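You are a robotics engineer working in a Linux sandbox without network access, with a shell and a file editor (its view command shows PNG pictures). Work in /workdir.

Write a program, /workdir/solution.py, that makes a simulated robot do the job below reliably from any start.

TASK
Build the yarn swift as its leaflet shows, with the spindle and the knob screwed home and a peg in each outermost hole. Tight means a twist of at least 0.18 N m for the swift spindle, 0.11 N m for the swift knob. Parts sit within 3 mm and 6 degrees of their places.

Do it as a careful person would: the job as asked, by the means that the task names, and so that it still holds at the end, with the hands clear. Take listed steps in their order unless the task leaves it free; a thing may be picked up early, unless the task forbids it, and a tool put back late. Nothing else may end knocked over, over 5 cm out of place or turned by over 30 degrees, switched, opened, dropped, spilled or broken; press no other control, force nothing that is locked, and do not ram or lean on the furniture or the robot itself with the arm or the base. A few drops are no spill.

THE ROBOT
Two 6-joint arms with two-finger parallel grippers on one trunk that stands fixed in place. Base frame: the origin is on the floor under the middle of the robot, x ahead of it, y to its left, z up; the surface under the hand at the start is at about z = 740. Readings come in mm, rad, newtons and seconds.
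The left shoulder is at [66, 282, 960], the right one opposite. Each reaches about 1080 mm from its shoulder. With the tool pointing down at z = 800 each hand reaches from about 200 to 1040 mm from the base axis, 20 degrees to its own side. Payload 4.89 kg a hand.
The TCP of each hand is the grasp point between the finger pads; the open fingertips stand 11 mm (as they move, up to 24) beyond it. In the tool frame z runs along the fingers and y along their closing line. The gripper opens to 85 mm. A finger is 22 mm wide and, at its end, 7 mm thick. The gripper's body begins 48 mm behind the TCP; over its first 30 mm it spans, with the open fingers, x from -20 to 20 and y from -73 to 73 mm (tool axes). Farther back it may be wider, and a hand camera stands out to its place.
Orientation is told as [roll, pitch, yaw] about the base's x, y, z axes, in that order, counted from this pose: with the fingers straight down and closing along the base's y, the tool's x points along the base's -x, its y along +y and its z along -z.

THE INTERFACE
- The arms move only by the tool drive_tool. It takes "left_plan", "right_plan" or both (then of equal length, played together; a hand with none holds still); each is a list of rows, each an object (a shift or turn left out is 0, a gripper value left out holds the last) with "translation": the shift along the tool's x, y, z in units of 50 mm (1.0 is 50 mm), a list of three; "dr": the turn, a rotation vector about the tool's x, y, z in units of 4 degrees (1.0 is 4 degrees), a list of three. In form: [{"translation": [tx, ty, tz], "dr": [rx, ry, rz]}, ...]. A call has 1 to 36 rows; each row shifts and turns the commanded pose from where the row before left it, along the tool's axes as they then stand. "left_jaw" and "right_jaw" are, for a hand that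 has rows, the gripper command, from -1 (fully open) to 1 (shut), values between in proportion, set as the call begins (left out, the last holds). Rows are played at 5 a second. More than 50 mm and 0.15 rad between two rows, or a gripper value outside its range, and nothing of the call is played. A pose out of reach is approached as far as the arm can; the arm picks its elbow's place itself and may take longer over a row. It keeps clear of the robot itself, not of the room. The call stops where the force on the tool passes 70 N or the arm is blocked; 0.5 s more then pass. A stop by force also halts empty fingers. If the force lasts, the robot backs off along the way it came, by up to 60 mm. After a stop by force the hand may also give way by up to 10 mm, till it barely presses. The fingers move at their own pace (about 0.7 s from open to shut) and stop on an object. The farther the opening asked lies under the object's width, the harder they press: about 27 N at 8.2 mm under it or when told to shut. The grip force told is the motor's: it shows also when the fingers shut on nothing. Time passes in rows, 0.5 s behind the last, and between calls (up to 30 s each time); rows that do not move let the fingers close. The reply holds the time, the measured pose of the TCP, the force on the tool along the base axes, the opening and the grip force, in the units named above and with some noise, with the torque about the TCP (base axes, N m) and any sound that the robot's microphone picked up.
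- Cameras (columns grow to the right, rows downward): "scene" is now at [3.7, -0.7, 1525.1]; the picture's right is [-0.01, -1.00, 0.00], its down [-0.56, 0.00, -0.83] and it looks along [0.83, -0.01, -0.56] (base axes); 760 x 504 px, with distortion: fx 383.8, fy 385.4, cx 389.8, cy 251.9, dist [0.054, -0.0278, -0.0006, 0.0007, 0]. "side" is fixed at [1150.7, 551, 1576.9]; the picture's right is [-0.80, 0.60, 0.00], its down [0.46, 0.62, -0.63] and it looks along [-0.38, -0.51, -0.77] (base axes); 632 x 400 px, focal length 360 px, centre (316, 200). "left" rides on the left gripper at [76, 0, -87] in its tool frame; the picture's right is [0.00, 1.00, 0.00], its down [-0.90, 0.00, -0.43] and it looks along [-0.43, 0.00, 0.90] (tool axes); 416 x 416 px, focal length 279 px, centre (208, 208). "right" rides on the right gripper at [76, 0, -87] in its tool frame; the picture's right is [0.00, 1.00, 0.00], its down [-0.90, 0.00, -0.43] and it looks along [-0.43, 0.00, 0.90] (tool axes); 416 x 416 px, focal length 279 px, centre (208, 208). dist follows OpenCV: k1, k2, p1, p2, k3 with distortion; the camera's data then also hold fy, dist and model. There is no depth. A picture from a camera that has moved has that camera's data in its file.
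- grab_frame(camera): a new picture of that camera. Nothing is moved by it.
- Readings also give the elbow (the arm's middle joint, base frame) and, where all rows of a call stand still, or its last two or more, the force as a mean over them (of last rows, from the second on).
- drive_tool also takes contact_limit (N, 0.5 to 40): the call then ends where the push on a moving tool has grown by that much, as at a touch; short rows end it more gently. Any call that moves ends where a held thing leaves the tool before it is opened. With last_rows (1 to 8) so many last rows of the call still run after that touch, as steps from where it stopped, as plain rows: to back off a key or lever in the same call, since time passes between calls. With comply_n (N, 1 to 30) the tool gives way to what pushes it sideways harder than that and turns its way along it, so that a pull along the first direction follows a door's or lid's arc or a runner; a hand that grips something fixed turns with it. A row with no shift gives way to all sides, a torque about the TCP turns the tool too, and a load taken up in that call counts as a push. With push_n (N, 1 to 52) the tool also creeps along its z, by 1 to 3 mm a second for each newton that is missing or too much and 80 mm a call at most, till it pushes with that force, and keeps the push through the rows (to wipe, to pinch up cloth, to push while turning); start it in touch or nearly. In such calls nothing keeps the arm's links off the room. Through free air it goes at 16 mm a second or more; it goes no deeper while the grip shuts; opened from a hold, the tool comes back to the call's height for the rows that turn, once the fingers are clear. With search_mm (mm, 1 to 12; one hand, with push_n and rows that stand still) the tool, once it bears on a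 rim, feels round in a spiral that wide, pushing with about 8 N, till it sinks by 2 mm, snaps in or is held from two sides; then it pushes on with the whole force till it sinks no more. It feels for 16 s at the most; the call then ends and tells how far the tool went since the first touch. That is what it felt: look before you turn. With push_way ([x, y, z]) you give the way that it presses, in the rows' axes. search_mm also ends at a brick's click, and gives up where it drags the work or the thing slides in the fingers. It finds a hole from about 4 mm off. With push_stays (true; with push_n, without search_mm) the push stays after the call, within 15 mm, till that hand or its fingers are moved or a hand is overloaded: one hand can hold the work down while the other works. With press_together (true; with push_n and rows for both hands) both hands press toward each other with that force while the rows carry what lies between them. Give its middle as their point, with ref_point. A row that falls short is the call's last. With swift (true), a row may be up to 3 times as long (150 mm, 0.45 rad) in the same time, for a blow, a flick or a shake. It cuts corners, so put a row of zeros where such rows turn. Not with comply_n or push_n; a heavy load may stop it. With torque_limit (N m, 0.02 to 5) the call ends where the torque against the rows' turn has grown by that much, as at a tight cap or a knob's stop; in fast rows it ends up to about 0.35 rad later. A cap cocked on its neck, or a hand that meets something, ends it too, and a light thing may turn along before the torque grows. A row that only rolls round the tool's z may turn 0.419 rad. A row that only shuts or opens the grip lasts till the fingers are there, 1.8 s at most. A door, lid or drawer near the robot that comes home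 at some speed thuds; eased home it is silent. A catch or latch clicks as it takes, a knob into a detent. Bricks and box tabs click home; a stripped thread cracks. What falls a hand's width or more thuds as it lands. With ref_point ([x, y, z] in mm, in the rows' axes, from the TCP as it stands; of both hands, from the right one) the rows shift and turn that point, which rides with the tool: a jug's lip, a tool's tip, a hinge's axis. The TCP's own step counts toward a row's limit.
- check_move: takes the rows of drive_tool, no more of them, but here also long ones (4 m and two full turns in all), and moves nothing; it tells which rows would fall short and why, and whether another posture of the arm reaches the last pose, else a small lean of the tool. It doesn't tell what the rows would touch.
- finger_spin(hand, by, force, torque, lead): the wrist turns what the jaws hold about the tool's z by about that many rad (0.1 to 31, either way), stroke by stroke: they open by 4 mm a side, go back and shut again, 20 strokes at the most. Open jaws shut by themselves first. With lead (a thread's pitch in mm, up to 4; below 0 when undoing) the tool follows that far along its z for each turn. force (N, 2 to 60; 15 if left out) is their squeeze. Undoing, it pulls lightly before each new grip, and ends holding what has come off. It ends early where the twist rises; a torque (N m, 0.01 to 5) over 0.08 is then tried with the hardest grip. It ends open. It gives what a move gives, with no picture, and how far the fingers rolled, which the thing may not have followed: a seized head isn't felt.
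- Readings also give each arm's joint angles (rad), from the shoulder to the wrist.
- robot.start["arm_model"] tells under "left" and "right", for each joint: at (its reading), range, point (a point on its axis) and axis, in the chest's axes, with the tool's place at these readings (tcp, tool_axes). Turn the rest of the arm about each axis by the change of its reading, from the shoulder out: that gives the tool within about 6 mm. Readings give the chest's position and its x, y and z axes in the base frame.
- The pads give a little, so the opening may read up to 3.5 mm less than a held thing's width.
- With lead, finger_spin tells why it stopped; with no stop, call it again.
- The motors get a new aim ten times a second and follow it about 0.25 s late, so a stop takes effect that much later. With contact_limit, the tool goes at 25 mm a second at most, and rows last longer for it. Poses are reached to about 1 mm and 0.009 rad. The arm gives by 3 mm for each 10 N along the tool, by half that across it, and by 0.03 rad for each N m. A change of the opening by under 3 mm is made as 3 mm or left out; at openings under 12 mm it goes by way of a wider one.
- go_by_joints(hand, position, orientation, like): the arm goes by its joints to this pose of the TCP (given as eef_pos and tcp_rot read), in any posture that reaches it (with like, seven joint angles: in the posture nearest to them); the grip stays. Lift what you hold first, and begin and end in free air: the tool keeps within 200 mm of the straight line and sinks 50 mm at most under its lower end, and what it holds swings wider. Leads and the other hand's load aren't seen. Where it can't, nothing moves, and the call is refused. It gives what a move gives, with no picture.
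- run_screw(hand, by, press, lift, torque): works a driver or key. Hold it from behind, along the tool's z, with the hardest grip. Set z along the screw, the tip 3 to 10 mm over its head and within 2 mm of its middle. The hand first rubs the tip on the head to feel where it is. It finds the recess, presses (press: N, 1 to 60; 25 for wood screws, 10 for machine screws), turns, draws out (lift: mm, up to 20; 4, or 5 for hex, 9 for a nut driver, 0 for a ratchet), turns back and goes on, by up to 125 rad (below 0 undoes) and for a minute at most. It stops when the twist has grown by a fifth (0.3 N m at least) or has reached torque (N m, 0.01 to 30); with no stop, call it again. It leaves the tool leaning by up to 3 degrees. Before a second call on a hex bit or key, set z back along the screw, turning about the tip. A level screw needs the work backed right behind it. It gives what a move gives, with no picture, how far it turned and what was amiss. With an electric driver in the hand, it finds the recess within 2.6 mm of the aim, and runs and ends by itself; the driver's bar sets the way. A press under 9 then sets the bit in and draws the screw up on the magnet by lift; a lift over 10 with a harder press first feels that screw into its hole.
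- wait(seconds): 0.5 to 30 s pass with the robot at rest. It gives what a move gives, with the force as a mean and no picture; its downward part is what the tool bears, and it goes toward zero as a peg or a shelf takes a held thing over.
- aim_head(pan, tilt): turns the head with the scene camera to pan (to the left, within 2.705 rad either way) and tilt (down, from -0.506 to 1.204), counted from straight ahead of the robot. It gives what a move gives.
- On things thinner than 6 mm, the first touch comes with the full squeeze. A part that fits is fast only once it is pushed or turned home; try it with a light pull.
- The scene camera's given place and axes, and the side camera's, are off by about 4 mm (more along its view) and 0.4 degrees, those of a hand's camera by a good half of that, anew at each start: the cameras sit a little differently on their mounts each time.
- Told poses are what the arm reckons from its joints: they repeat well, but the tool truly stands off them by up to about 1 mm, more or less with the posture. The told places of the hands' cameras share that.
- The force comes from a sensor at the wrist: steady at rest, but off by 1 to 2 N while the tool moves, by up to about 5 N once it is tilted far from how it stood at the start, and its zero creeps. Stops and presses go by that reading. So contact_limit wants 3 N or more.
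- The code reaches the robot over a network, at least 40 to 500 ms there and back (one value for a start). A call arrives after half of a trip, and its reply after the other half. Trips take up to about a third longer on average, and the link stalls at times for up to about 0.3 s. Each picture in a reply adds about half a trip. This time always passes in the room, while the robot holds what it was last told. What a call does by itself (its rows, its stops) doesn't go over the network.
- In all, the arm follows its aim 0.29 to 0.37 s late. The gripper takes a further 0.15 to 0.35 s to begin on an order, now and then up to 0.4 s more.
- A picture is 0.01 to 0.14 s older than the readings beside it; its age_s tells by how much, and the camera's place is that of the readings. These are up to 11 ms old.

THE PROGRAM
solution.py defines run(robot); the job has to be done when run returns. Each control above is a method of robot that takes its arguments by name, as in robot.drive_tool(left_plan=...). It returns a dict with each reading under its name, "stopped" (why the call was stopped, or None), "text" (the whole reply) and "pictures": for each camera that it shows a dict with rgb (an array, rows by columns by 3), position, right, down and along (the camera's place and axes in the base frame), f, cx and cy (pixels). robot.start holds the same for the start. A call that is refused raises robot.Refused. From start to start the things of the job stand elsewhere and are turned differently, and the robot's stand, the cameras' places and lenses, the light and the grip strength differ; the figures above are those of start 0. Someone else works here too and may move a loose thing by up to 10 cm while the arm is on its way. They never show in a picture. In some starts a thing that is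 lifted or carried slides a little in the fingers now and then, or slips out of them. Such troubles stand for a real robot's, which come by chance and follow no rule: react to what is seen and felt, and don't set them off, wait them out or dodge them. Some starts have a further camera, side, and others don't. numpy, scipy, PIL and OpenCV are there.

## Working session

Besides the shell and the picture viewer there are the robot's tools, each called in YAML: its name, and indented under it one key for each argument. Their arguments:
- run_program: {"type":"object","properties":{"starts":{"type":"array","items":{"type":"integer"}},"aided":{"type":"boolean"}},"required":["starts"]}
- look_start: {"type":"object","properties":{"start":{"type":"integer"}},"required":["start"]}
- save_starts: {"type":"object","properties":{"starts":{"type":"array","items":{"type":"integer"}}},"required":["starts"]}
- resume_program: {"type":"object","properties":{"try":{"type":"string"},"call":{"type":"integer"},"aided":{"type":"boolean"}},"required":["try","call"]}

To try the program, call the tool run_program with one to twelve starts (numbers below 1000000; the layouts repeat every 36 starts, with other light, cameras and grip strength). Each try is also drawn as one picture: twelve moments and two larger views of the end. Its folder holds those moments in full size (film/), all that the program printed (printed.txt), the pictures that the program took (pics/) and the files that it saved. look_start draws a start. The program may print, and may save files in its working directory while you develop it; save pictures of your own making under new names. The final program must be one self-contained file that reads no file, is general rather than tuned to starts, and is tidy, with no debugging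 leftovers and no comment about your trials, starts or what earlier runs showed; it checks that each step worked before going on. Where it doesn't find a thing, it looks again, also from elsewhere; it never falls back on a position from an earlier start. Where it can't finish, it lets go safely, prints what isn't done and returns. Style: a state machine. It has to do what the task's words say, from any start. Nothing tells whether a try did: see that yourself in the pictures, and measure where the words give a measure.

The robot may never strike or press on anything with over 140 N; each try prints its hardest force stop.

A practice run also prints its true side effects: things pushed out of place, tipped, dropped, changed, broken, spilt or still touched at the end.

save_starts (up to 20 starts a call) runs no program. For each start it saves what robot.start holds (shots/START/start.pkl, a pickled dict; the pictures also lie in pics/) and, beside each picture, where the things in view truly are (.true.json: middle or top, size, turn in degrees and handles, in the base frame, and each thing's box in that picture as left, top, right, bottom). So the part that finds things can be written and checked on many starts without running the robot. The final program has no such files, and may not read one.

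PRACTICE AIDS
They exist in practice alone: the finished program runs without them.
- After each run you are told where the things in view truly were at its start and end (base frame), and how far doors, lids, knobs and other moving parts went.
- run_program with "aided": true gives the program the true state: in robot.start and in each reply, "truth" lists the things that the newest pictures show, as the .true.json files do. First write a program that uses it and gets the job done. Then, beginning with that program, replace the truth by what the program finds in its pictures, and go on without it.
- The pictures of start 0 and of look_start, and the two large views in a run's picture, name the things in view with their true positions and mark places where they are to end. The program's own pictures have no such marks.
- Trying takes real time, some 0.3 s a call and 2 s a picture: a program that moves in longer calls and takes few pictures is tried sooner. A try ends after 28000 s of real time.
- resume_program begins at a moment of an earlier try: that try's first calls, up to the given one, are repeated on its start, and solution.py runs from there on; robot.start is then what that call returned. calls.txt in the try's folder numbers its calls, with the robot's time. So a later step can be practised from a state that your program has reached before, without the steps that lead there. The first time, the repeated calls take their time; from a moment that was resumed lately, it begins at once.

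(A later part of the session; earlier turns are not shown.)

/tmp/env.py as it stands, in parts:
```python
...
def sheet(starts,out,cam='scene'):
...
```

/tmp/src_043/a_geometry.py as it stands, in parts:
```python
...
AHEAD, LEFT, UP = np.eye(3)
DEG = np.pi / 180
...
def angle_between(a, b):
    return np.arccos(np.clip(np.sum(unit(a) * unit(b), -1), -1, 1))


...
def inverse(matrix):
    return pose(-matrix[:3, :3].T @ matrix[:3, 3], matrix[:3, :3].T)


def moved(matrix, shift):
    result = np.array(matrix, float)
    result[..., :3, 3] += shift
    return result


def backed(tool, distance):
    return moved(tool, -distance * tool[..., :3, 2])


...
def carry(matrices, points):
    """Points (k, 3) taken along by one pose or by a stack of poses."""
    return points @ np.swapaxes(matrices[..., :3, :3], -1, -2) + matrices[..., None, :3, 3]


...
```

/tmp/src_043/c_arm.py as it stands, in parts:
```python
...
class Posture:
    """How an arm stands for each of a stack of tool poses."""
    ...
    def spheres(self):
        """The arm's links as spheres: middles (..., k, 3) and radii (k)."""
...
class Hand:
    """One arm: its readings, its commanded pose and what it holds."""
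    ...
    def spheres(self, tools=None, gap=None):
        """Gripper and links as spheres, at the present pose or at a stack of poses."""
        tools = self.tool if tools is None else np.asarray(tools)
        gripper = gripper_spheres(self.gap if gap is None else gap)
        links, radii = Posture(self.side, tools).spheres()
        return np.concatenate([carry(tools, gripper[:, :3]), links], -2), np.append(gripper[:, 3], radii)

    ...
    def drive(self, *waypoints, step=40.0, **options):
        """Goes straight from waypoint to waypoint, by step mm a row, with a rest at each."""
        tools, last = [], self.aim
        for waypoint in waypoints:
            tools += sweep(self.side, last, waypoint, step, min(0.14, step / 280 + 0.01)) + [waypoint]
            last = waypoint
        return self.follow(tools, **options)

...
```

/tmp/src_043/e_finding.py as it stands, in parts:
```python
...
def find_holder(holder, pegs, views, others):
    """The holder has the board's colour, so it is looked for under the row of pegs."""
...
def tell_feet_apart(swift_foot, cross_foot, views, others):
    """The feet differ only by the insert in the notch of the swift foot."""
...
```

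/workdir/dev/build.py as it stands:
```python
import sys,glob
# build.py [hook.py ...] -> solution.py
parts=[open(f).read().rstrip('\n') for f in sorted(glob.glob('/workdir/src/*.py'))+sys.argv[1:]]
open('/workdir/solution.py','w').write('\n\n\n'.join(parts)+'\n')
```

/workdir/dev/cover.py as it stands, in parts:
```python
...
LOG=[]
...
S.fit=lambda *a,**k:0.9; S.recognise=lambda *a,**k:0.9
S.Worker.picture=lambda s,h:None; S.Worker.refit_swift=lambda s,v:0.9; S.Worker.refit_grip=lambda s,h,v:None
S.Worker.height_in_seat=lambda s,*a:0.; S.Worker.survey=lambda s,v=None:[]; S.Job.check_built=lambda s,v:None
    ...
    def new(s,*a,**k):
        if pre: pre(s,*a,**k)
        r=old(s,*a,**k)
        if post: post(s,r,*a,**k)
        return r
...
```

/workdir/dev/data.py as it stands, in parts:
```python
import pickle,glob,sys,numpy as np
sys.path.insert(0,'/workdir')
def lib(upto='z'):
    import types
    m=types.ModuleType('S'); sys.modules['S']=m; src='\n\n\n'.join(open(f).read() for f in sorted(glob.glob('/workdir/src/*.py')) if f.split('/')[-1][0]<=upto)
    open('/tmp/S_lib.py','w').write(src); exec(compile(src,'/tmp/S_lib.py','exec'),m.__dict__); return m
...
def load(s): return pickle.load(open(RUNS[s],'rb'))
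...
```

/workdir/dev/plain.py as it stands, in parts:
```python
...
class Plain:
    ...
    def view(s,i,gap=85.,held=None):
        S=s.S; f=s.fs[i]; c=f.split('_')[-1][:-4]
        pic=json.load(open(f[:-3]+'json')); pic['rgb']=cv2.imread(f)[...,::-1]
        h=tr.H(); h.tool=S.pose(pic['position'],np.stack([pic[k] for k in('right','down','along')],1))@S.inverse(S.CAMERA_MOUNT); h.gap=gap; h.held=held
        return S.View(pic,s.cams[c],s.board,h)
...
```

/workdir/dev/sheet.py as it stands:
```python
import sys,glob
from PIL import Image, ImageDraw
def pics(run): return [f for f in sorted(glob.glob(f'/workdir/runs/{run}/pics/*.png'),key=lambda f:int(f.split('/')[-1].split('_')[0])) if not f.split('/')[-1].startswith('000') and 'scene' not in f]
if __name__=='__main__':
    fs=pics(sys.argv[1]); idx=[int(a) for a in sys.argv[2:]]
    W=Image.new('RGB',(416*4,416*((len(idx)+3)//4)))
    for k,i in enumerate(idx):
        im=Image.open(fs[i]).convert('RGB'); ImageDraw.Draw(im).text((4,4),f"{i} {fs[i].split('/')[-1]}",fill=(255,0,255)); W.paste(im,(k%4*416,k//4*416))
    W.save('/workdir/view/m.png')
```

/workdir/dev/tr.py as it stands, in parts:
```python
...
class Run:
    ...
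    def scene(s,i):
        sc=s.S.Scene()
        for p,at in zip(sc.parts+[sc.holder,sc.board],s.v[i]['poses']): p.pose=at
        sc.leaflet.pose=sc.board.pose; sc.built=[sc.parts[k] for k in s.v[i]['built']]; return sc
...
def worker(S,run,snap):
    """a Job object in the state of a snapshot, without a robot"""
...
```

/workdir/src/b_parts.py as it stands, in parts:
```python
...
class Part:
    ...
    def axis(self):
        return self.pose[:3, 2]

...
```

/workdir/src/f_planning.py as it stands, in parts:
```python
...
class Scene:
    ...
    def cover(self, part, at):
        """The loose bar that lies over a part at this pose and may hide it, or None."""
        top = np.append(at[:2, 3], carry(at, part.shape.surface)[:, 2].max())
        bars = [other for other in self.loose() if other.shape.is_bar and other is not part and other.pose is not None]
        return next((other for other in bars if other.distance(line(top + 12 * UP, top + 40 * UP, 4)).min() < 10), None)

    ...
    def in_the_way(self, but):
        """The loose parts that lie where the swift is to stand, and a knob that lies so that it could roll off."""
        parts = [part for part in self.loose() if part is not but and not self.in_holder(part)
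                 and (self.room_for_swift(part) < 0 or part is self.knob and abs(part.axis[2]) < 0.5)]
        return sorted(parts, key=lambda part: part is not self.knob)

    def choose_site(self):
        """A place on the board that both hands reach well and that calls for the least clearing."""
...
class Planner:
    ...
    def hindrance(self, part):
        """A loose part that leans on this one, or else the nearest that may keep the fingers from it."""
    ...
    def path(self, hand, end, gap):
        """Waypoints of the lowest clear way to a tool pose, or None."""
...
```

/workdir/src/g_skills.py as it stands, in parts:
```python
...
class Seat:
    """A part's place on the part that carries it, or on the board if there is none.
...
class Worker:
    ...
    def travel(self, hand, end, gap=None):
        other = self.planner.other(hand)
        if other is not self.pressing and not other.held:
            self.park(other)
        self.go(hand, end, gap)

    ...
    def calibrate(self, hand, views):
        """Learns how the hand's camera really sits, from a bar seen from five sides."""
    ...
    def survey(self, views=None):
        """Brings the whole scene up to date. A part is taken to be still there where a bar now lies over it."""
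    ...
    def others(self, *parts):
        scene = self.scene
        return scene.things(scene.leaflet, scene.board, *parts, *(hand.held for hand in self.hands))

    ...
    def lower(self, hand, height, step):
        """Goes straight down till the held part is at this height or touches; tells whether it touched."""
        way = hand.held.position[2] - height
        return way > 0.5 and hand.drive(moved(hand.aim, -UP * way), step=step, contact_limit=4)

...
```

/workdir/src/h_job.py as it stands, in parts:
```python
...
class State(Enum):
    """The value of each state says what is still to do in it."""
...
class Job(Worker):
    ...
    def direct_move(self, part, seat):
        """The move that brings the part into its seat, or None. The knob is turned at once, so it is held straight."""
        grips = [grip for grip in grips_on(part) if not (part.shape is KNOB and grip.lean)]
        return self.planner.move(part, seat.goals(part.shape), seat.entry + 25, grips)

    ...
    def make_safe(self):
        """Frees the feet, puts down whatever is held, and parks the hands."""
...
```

View /workdir/view/m.png

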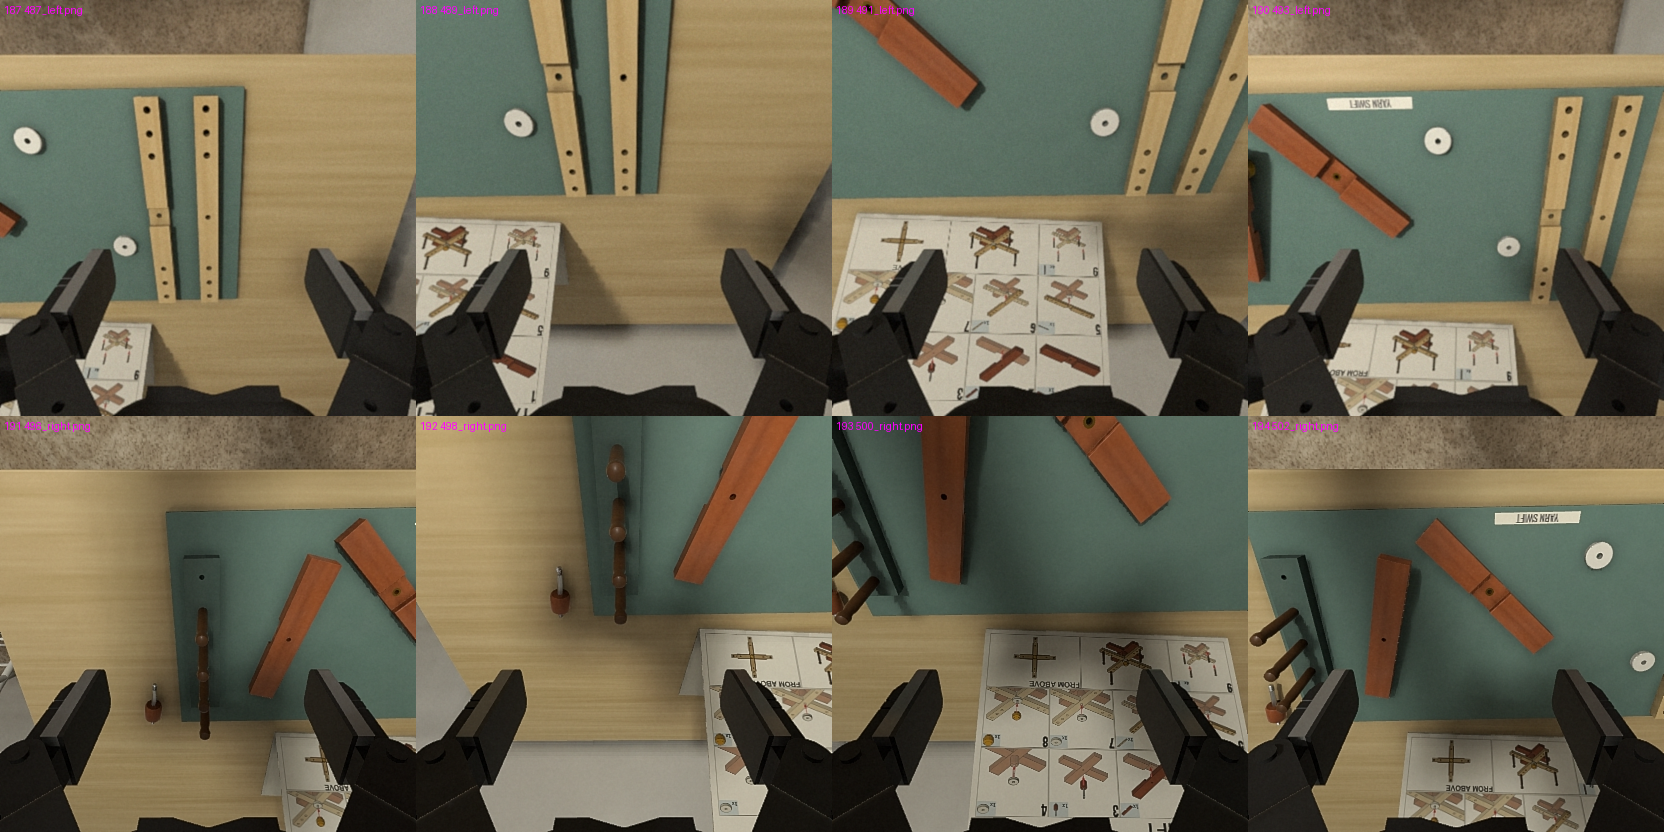

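```bash
cd /workdir; export OMP_NUM_THREADS=1 OPENBLAS_NUM_THREADS=1
cat > dev/nominal.py <<'E'
# whole job with ideal execution from the first snapshot of each layout; prints moves and least room at the table's ends
import sys; sys.path.insert(0,'/workdir/dev')
import cover; from cover import *
runs={}
for f in sorted(glob.glob('/workdir/runs/0[23]*_start*/trace.pkl')):
    sn=[s for s in pickle.load(open(f,'rb'))['snaps'] if s['state']=='CHOOSE_SITE']
    if sn and all(p is not None for p in sn[0]['poses']): runs[int(f.split('start')[1].split('/')[0])%36]=sn[0]
ROOM={}
old=S.Hand.follow
def follow2(self,tools,gap=None,**o):
    m,r=S.Posture(self.side,np.array(tools)).spheres(); m=S.carry(S.inverse(J.scene.board.pose),m)
    d=(660-m[...,1]-r) if self.side>0 else np.hypot(np.maximum(-140-m[...,0],0),np.maximum(m[...,1]+695,0))-r
    ROOM[self.name]=min(ROOM.get(self.name,999),round(d.min())); return old(self,tools,gap,**o)
S.Hand.follow=follow2
def press_feet(s,hand,tool):
    s.planner.tried.append((hand,tool)); s.travel(hand,backed(moved(tool,4*UP),70),0.0); s.pressing=hand; hand.drive(tool); LOG.append('hold'+hand.name[0]+'%.0f'%(angle_between(tool[:3,2],-UP)/DEG))
S.Worker.press_feet=press_feet; S.Hand.spin=lambda s,*a:setattr(s,'held',None) or True
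for k in [int(a) for a in sys.argv[1:]] or sorted(runs):
    if k not in runs: print(k,'none'); continue
    J=j=worker(S,None,runs[k]); LOG.clear(); ROOM.clear(); t=time.time(); n=0
    for h in j.hands: h.tool=h.aim=h.rest; h.gap=85.
    while j.state is not S.State.DONE and n<4:
        try: j.state=getattr(j,'do_'+j.state.name.lower())()
        except Setback as e: LOG.append(f'[{e}]'); n+=1; j.make_safe()
    print(k,j.state.name,ROOM,' '.join(LOG),'%.0fs'%(time.time()-t),flush=True)
E
sed -i "s#glob.glob('/workdir/src/\*.py')#glob.glob(os.environ.get('SRC','/workdir/src')+'/*.py')#; s#^import pickle,glob,sys,numpy as np#import os,pickle,glob,sys,numpy as np#" dev/data.py
(cd dev; timeout 500 python nominal.py 25 29 10 35 6 3 > /tmp/nom_new.txt 2>&1 &) 
cat > /tmp/t390.py <<'E'
import sys,time; sys.path.insert(0,'/workdir/dev'); import data,plain,tr,numpy as np,cv2
S=data.lib(); np.set_printoptions(precision=1,suppress=True,linewidth=170)
P=plain.Plain(S,'043_start390'); print(P.calibrate())
class R: pass
r=R(); r.start={}
for h,y in(('left',400),('right',-400)):
    r.start[h+'_eef_pos']=np.array([480,y,1020.]); r.start[h+'_finger_gap']=85.; r.start[h+'_tcp_rot']=[0,0,0]
j=S.Job(r); sc=j.scene; sc.board.pose=sc.leaflet.pose=P.board.pose
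V=[P.view(i) for i in (0,1,2,3,9,10,11,12)]
j.survey(V); S.tell_feet_apart(sc.foot,sc.cross_foot,V,j.others(sc.foot,sc.cross_foot)); S.find_holder(sc.holder,sc.pegs,V,j.others())
show=lambda:[print(p.name,p.pose is not None and (p.position,p.axis.round(2))) for p in sc.parts if p.shape is not S.PEG]
show(); sc.choose_site(); print(sc.site[:3,3],[p.name for p in sc.in_the_way(sc.foot)])
import pickle; pickle.dump([p.pose for p in sc.parts],open('/tmp/p390.pkl','wb'))
V=[P.view(i) for i in range(187,195)]
sc.cross_foot.pose=None; j.overview=lambda h,v=0:V[:4] if h.side>0 else V[4:]
j.survey(V); show(); print('cover',sc.cover(sc.knob,sc.knob.pose).name, j.planner.hindrance(sc.cross_foot)[1])
sc.built=[sc.foot]; m=j.direct_move(sc.cross_foot,S.Seat(sc.foot,S.CROSSWISE,entry=18,drop=3)); print(m and (m.hand.name,m.cost,m.grip.lean))
E
python /tmp/t390.py; cat /tmp/nom_new.txt
```

```text
[0.9151001927826483, 0.952132763445723]
swift foot (array([824.2,  57.5, 758. ]), array([-0.,  0.,  1.]))
cross foot (array([ 800.7, -227.7,  758. ]), array([-0., -0., -1.]))
arm (array([793.7, 282.6, 757. ]), array([-0., -0.,  1.]))
arm (array([792.8, 357.5, 757. ]), array([ 0.,  0., -1.]))
spindle (array([ 931.4, -394.4,  761.7]), array([-1. ,  0.1,  0.1]))
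washer (array([851.1, 222.2, 753. ]), array([-0., -0.,  1.]))
washer (array([679.5, 112.3, 753. ]), array([-0.,  0.,  1.]))
knob (array([ 714.1, -162.3,  760. ]), array([0., 0., 1.]))
[724.1 -34.9 758. ] []
swift foot (array([728.5, -32.5, 758. ]), array([-0.,  0.,  1.]))
cross foot (array([ 790.7, -184.2,  772.9]), array([-0.1,  0. , -1. ]))
arm (array([793.7, 282.5, 757. ]), array([-0., -0.,  1.]))
arm (array([792.8, 357.5, 757. ]), array([ 0.,  0., -1.]))
spindle (array([ 931.4, -394.1,  761.7]), array([-1. ,  0.1,  0.1]))
washer (array([851. , 222.2, 753. ]), array([-0., -0.,  1.]))
washer (array([679.5, 112.4, 753. ]), array([-0.,  0.,  1.]))
knob (array([ 714.1, -162.3,  760. ]), array([0., 0., 1.]))
cover cross foot 3.838013259671854
('right', np.float64(1.6670546539372864), np.float64(0.0))
Traceback (most recent call last):
  File "/workdir/dev/nominal.py", line 23, in <module>
    try: j.state=getattr(j,'do_'+j.state.name.lower())()
                 ~~~~~~~~~~~~~~~~~~~~~~~~~~~~~~~~~~~~~^^
  File "/tmp/S_lib.py", line 2190, in do_cross_foot
    self.install(scene.cross_foot, Seat(scene.foot, CROSSWISE, entry=18, drop=3, sway=NOTCH_SWAY))
    ~~~~~~~~~~~~^^^^^^^^^^^^^^^^^^^^^^^^^^^^^^^^^^^^^^^^^^^^^^^^^^^^^^^^^^^^^^^^^^^^^^^^^^^^^^^^^^
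  File "/tmp/S_lib.py", line 2382, in install
    self.set_in(move.hand, seat, move.goal)
    ~~~~~~~~~~~^^^^^^^^^^^^^^^^^^^^^^^^^^^^
  File "/tmp/S_lib.py", line 2008, in set_in
    held_as_believed = self.refit_grip(hand, views[-1]) > max(GOOD_FIT, farther_along(part, views[-1:], ())[0])
                       ^^^^^^^^^^^^^^^^^^^^^^^^^^^^^^^^^^^^^^^^^^^^^^^^^^^^^^^^^^^^^^^^^^^^^^^^^^^^^^^^^^^^^^^^
TypeError: '>' not supported between instances of 'NoneType' and 'float'
```

```bash
cd /workdir/dev; export OMP_NUM_THREADS=1 OPENBLAS_NUM_THREADS=1
sed -i 's/S.Worker.refit_grip=lambda s,h,v:None/S.Worker.refit_grip=lambda s,h,v:0.9; S.farther_along=lambda p,*a:(0.,p.pose)/' cover.py
(SRC=/tmp/src_043 timeout 560 python nominal.py 25 29 10 35 6 3 > /tmp/nom_old.txt 2>&1 &) ; sleep 3; timeout 560 python nominal.py 25 29 10 35 6 3 > /tmp/nom_new.txt 2>&1; sleep 5; cat /tmp/nom_old.txt; echo; cat /tmp/nom_new.txt
```

```text
25 DONE {'left': -14, 'right': 138} Lkn1 Lkn5 Rsw0 Rcr2 Lsp3 holdr45 Rwa2 Lar1 Lar1 Lwa2 Lkn0 holdr58 Rpe1 Rpe0 Rpe0 Rpe0 34s
29 DONE {'left': -17, 'right': 54} Lar2 Lsw0 Lcr2 Lsp3 holdr45 Lwa2 Lar1 Lar1 Lwa2 Lkn0 holdr58 Rpe0 Lpe1 Lpe1 Rpe0 30s
10 DONE {'right': 111, 'left': -7} Lsw1 Rcr2 Rsp5 Rsp3 holdr45 Rwa2 Lar1 Lar1 Lwa2 Rkn0 holdr58 Rpe0 Rpe1 Rpe0 Rpe0 75s
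35 DONE {'right': 116, 'left': 127} Lsw1 Rcr2 Rsp4 Rsp3 holdr45 Lwa2 Lar1 Lar2 Lwa2 Lkn1 holdr58 Rpe2 Rpe0 Rpe3 Rpe1 70s
6 DONE {'left': 127, 'right': 122} Lkn2 Rkn3 Lsw1 Rcr2 Lsp2 holdr45 Lwa1 Lar1 Lar1 Lwa2 Lkn1 holdr58 Rpe2 Rpe1 Rpe1 Lpe2 37s
3 DONE {'left': 135, 'right': -12} Rsw0 Rcr2 Rsp5 Rsp3 holdl45 Lwa1 Lar1 Lar1 Lwa1 Lkn0 holdl58 Rpe1 Rpe0 Rpe0 Rpe0 80s

25 DONE {'left': 20, 'right': 138} Lkn1 Lkn5 Rsw0 Rcr2 Lsp3 holdr45 Rwa2 Lar1 Lar1 Lwa2 Lkn0 holdr58 Rpe1 Rpe0 Rpe0 Rpe0 36s
29 DONE {'left': 16, 'right': 54} Lar2 Lsw0 Lcr2 Lsp3 holdr45 Lwa2 Lar1 Lar1 Lwa2 Lkn0 holdr58 Rpe0 Lpe1 Lpe1 Rpe0 32s
10 DONE {'right': 111, 'left': 27} Lsw1 Rcr2 Rsp5 Rsp3 holdr45 Rwa2 Lar1 Lar1 Lwa2 Rkn0 holdr58 Rpe0 Rpe1 Rpe0 Rpe0 77s
35 DONE {'right': 116, 'left': 127} Lsw1 Rcr2 Rsp4 Rsp3 holdr45 Lwa2 Lar1 Lar2 Lwa2 Lkn1 holdr58 Rpe2 Rpe0 Rpe3 Rpe1 72s
6 DONE {'left': 127, 'right': 122} Lkn2 Rkn3 Lsw1 Rcr2 Lsp2 holdr45 Lwa1 Lar1 Lar1 Lwa2 Lkn1 holdr58 Rpe2 Rpe1 Rpe1 Lpe2 40s
3 DONE {'left': 135, 'right': 31} Rsw0 Rcr2 Rsp6 Rsp3 holdl45 Lwa1 Lar1 Lar1 Lwa1 Lkn0 holdl58 Rpe1 Rpe0 Rpe0 Rpe0 86s
```

```bash
cd /workdir/dev; export OMP_NUM_THREADS=1 OPENBLAS_NUM_THREADS=1
python /tmp/t395.py | head -3
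cp -r /workdir/src /tmp/src_k1
(SRC=/tmp/src_k1 nohup timeout 1500 python cover.py 5000 70 > /tmp/cov_new.txt 2>&1 &)
cd ..; python - <<'E'
import sys,glob; sys.path.insert(0,'/workdir/dev'); import sheet
fs=sheet.pics('043_start455'); print(len(fs),[f.split('/')[-1][:-4] for f in fs[:12]])
E
python dev/sheet.py 043_start455 0 1 2 3; python - <<'E'
from PIL import Image
import glob
a=Image.open('/workdir/view/m.png'); W=Image.new('RGB',(1664,416+504)); W.paste(a,(0,0))
W.paste(Image.open('/workdir/runs/043_start455/pics/000_right.png'),(0,416)); W.paste(Image.open('/workdir/runs/043_start455/pics/000_left.png'),(416,416)); W.paste(Image.open('/workdir/runs/043_start455/pics/000_scene.png'),(832,416)); W.save('/workdir/view/m.png')
E
cat dev/t_light.py | head -50
```

```text
[ 881.  -281.   806.5] [998.9  38.6 856.5]
right 2.56269225559808 -45.0 29.7 end [ 839.5 -292.1  861.5] [ 0.7  0.2 -0.7] cam [ 728.2 -322.   869.3]
[array([ 839.5, -292.1,  909. ]), array([ 839.5, -292.1,  861.5])]
32 ['007_left', '009_left', '012_left', '014_left', '020_left', '022_left', '025_left', '027_left', '033_left', '035_left', '038_left', '040_left']
# colour balance, board finding and part fits in the start pictures of many starts
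import sys,glob,json,pickle,collections; sys.path.insert(0,'/workdir/dev')
import data,numpy as np,cv2
S=data.lib(); np.set_printoptions(precision=2,suppress=True,linewidth=170)
G=[]; B=[]; F=collections.defaultdict(list)
for d in sorted(glob.glob('/workdir/shots/*'),key=lambda d:int(d.split('/')[-1])):
    n=int(d.split('/')[-1]); st=pickle.load(open(d+'/start.pkl','rb'))
    T=json.load(open(d+'/pics/000_scene.true.json')); T=T['things'] if isinstance(T,dict) else T
    P=data.true_parts(S,T); sc=S.Scene(); cam=S.Camera()
    s=S.find_board(sc.board,S.View(st['pictures']['scene'],cam,sc.board))
    tb=[p for p in P if p.shape is S.BOARD]
    B.append((round(s,2),round(float(S.norm((tb[0].position-sc.board.position)[:2])),1) if tb else -1,n,cam.green.round(2).tolist(),round(float(cam.brightness))))
    class R: start=st
    for name,side in (('left',1),('right',-1)):
        h=S.Hand(R,name,side); v=S.View(st['pictures'][name],h.camera,sc.board,h)
        if not np.isfinite(h.camera.reddest): continue
        G.append((*h.camera.green,h.camera.brightness,n))
        for p in P:
            if p.shape in (S.BOARD,S.HOLDER) or p.tilt not in (0,180) or p.shape is S.SPINDLE: continue
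            if v.shows(S.carry(p.pose,p.shape.surface)).mean()<(.5 if p.shape.is_bar else .95): continue
            t=S.Part('',p.shape,p.pose); F[p.name.split()[-1]].append((round(S.fit([t],[v],[q for q in P if q is not p and q.shape is not S.BOARD],S.RESTING),2),n,name[0]))
G=np.array(G); print(len(G),'R',np.percentile(G[:,0],[0,5,50,95,100]),'B',np.percentile(G[:,1],[0,5,50,95,100]),'L',np.percentile(G[:,2],[0,5,50,95,100]))
print('board low',sorted(B)[:4],'far',sorted(B,key=lambda b:-b[1])[:3])
for k,v in F.items(): print(k,len(v),sorted(v)[len(v)//2][0],sorted(v)[:7])
```

View /workdir/view/m.png

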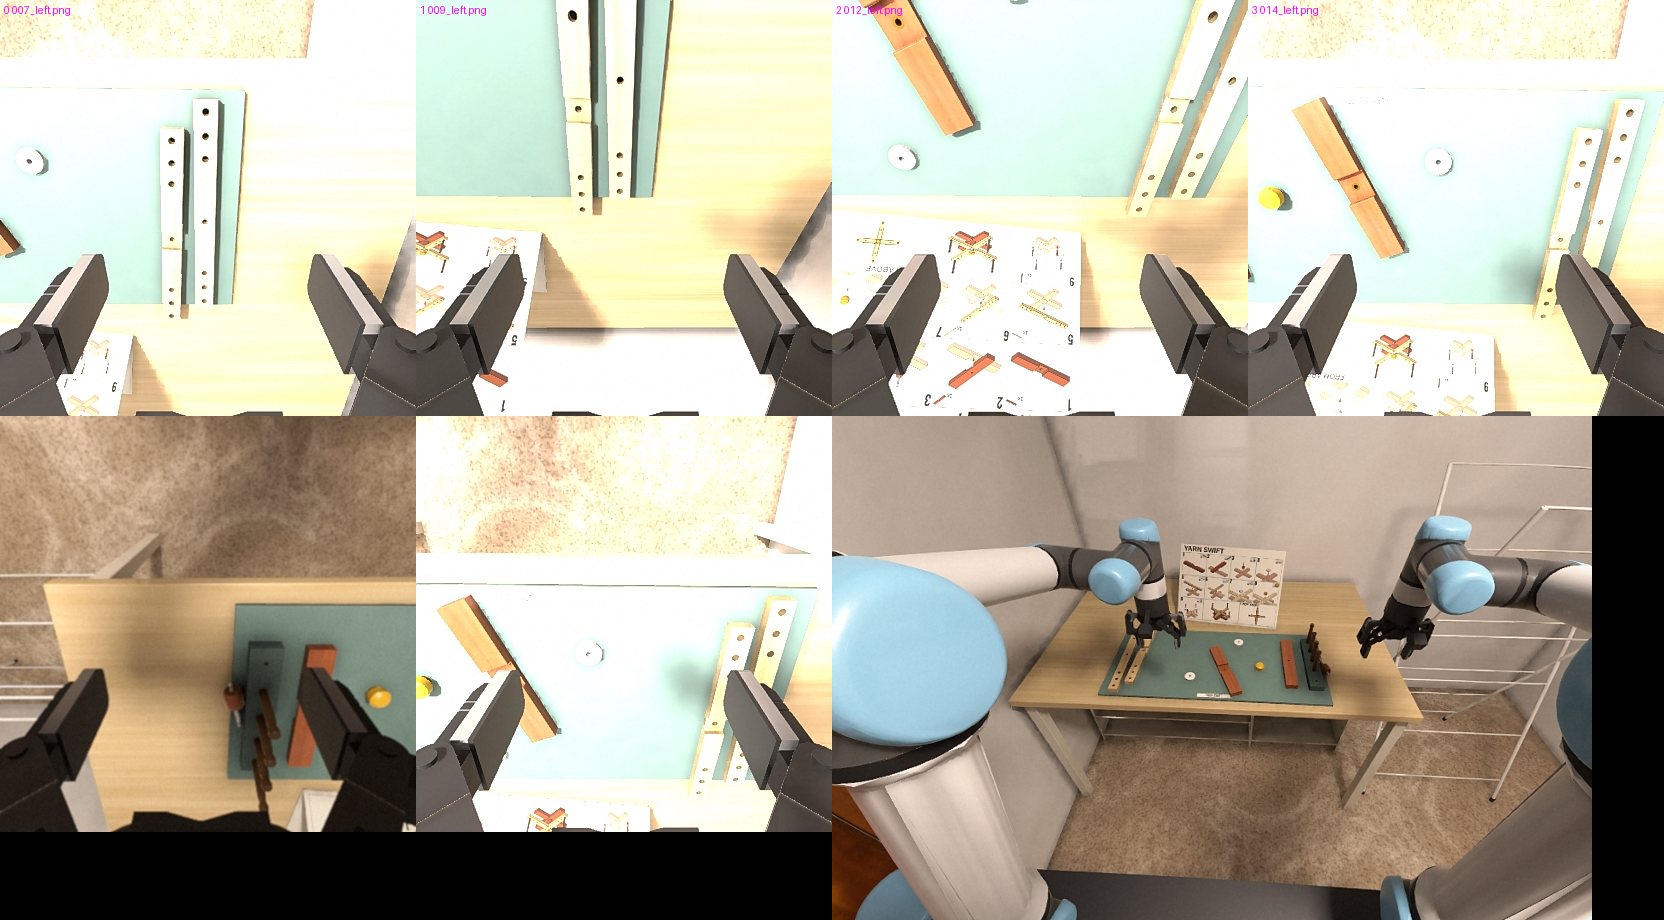

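```bash
cd /workdir; sleep 240; cat /tmp/cov_new.txt | cut -c1-170; python dev/build.py; awk 'length>120' solution.py; python -m pyflakes solution.py 2>&1 | head
```

```text
ok   5000 1 LOWER_ARM slip arm [833. 205. 757.] t0 y-27 | Lar2 0s
ok   5001 15 CROSS_FOOT moved cross foot [ 917. -153.  758.] t180 y0 | Rcr3 0s
ok   5002 16 KNOB moved knob [798.  78. 760.] t0 y33 | Lkn0 2s
ok   5003 16 LOWER_WASHER slip washer [688. 228. 753.] t0 y0 | Lwa1 13s
ok   5004 10 FOOT slip swift foot [687.  54. 758.] t0 y154 | Lsw0 0s
ok   5005 12 PEGS slip peg [ 740. -100.  757.] t90 y-125 | Rpe0 2s
ok   5006 27 LOWER_WASHER slip washer [891.  66. 753.] t0 y0 | Lwa2 9s
ok   5007 27 UPPER_ARM slip arm [807. 427. 757.] t0 y-21 | flip Lar3 Rar7 Lar2 2s
ok   5008 17 KNOB slip knob [615.  43. 765.] t90 y-23 | ~ ~ Rkn6 ~ ~ Rkn3 Lkn0 126s
ok   5009 15 LOWER_ARM slip arm [807. 306. 757.] t0 y-176 | Lar1 1s
ok   5010 16 LOWER_WASHER slip washer [705. 230. 753.] t0 y0 | Lwa2 18s
ok   5011 2 CROSS_FOOT slip cross foot [ 831. -111.  769.] t90 y177 | Rcr2 Lcr2 2s
ok   5012 27 LOWER_WASHER moved washer [948.  85. 753.] t0 y58 | Lwa3 6s
python3.13: No module named pyflakes
```

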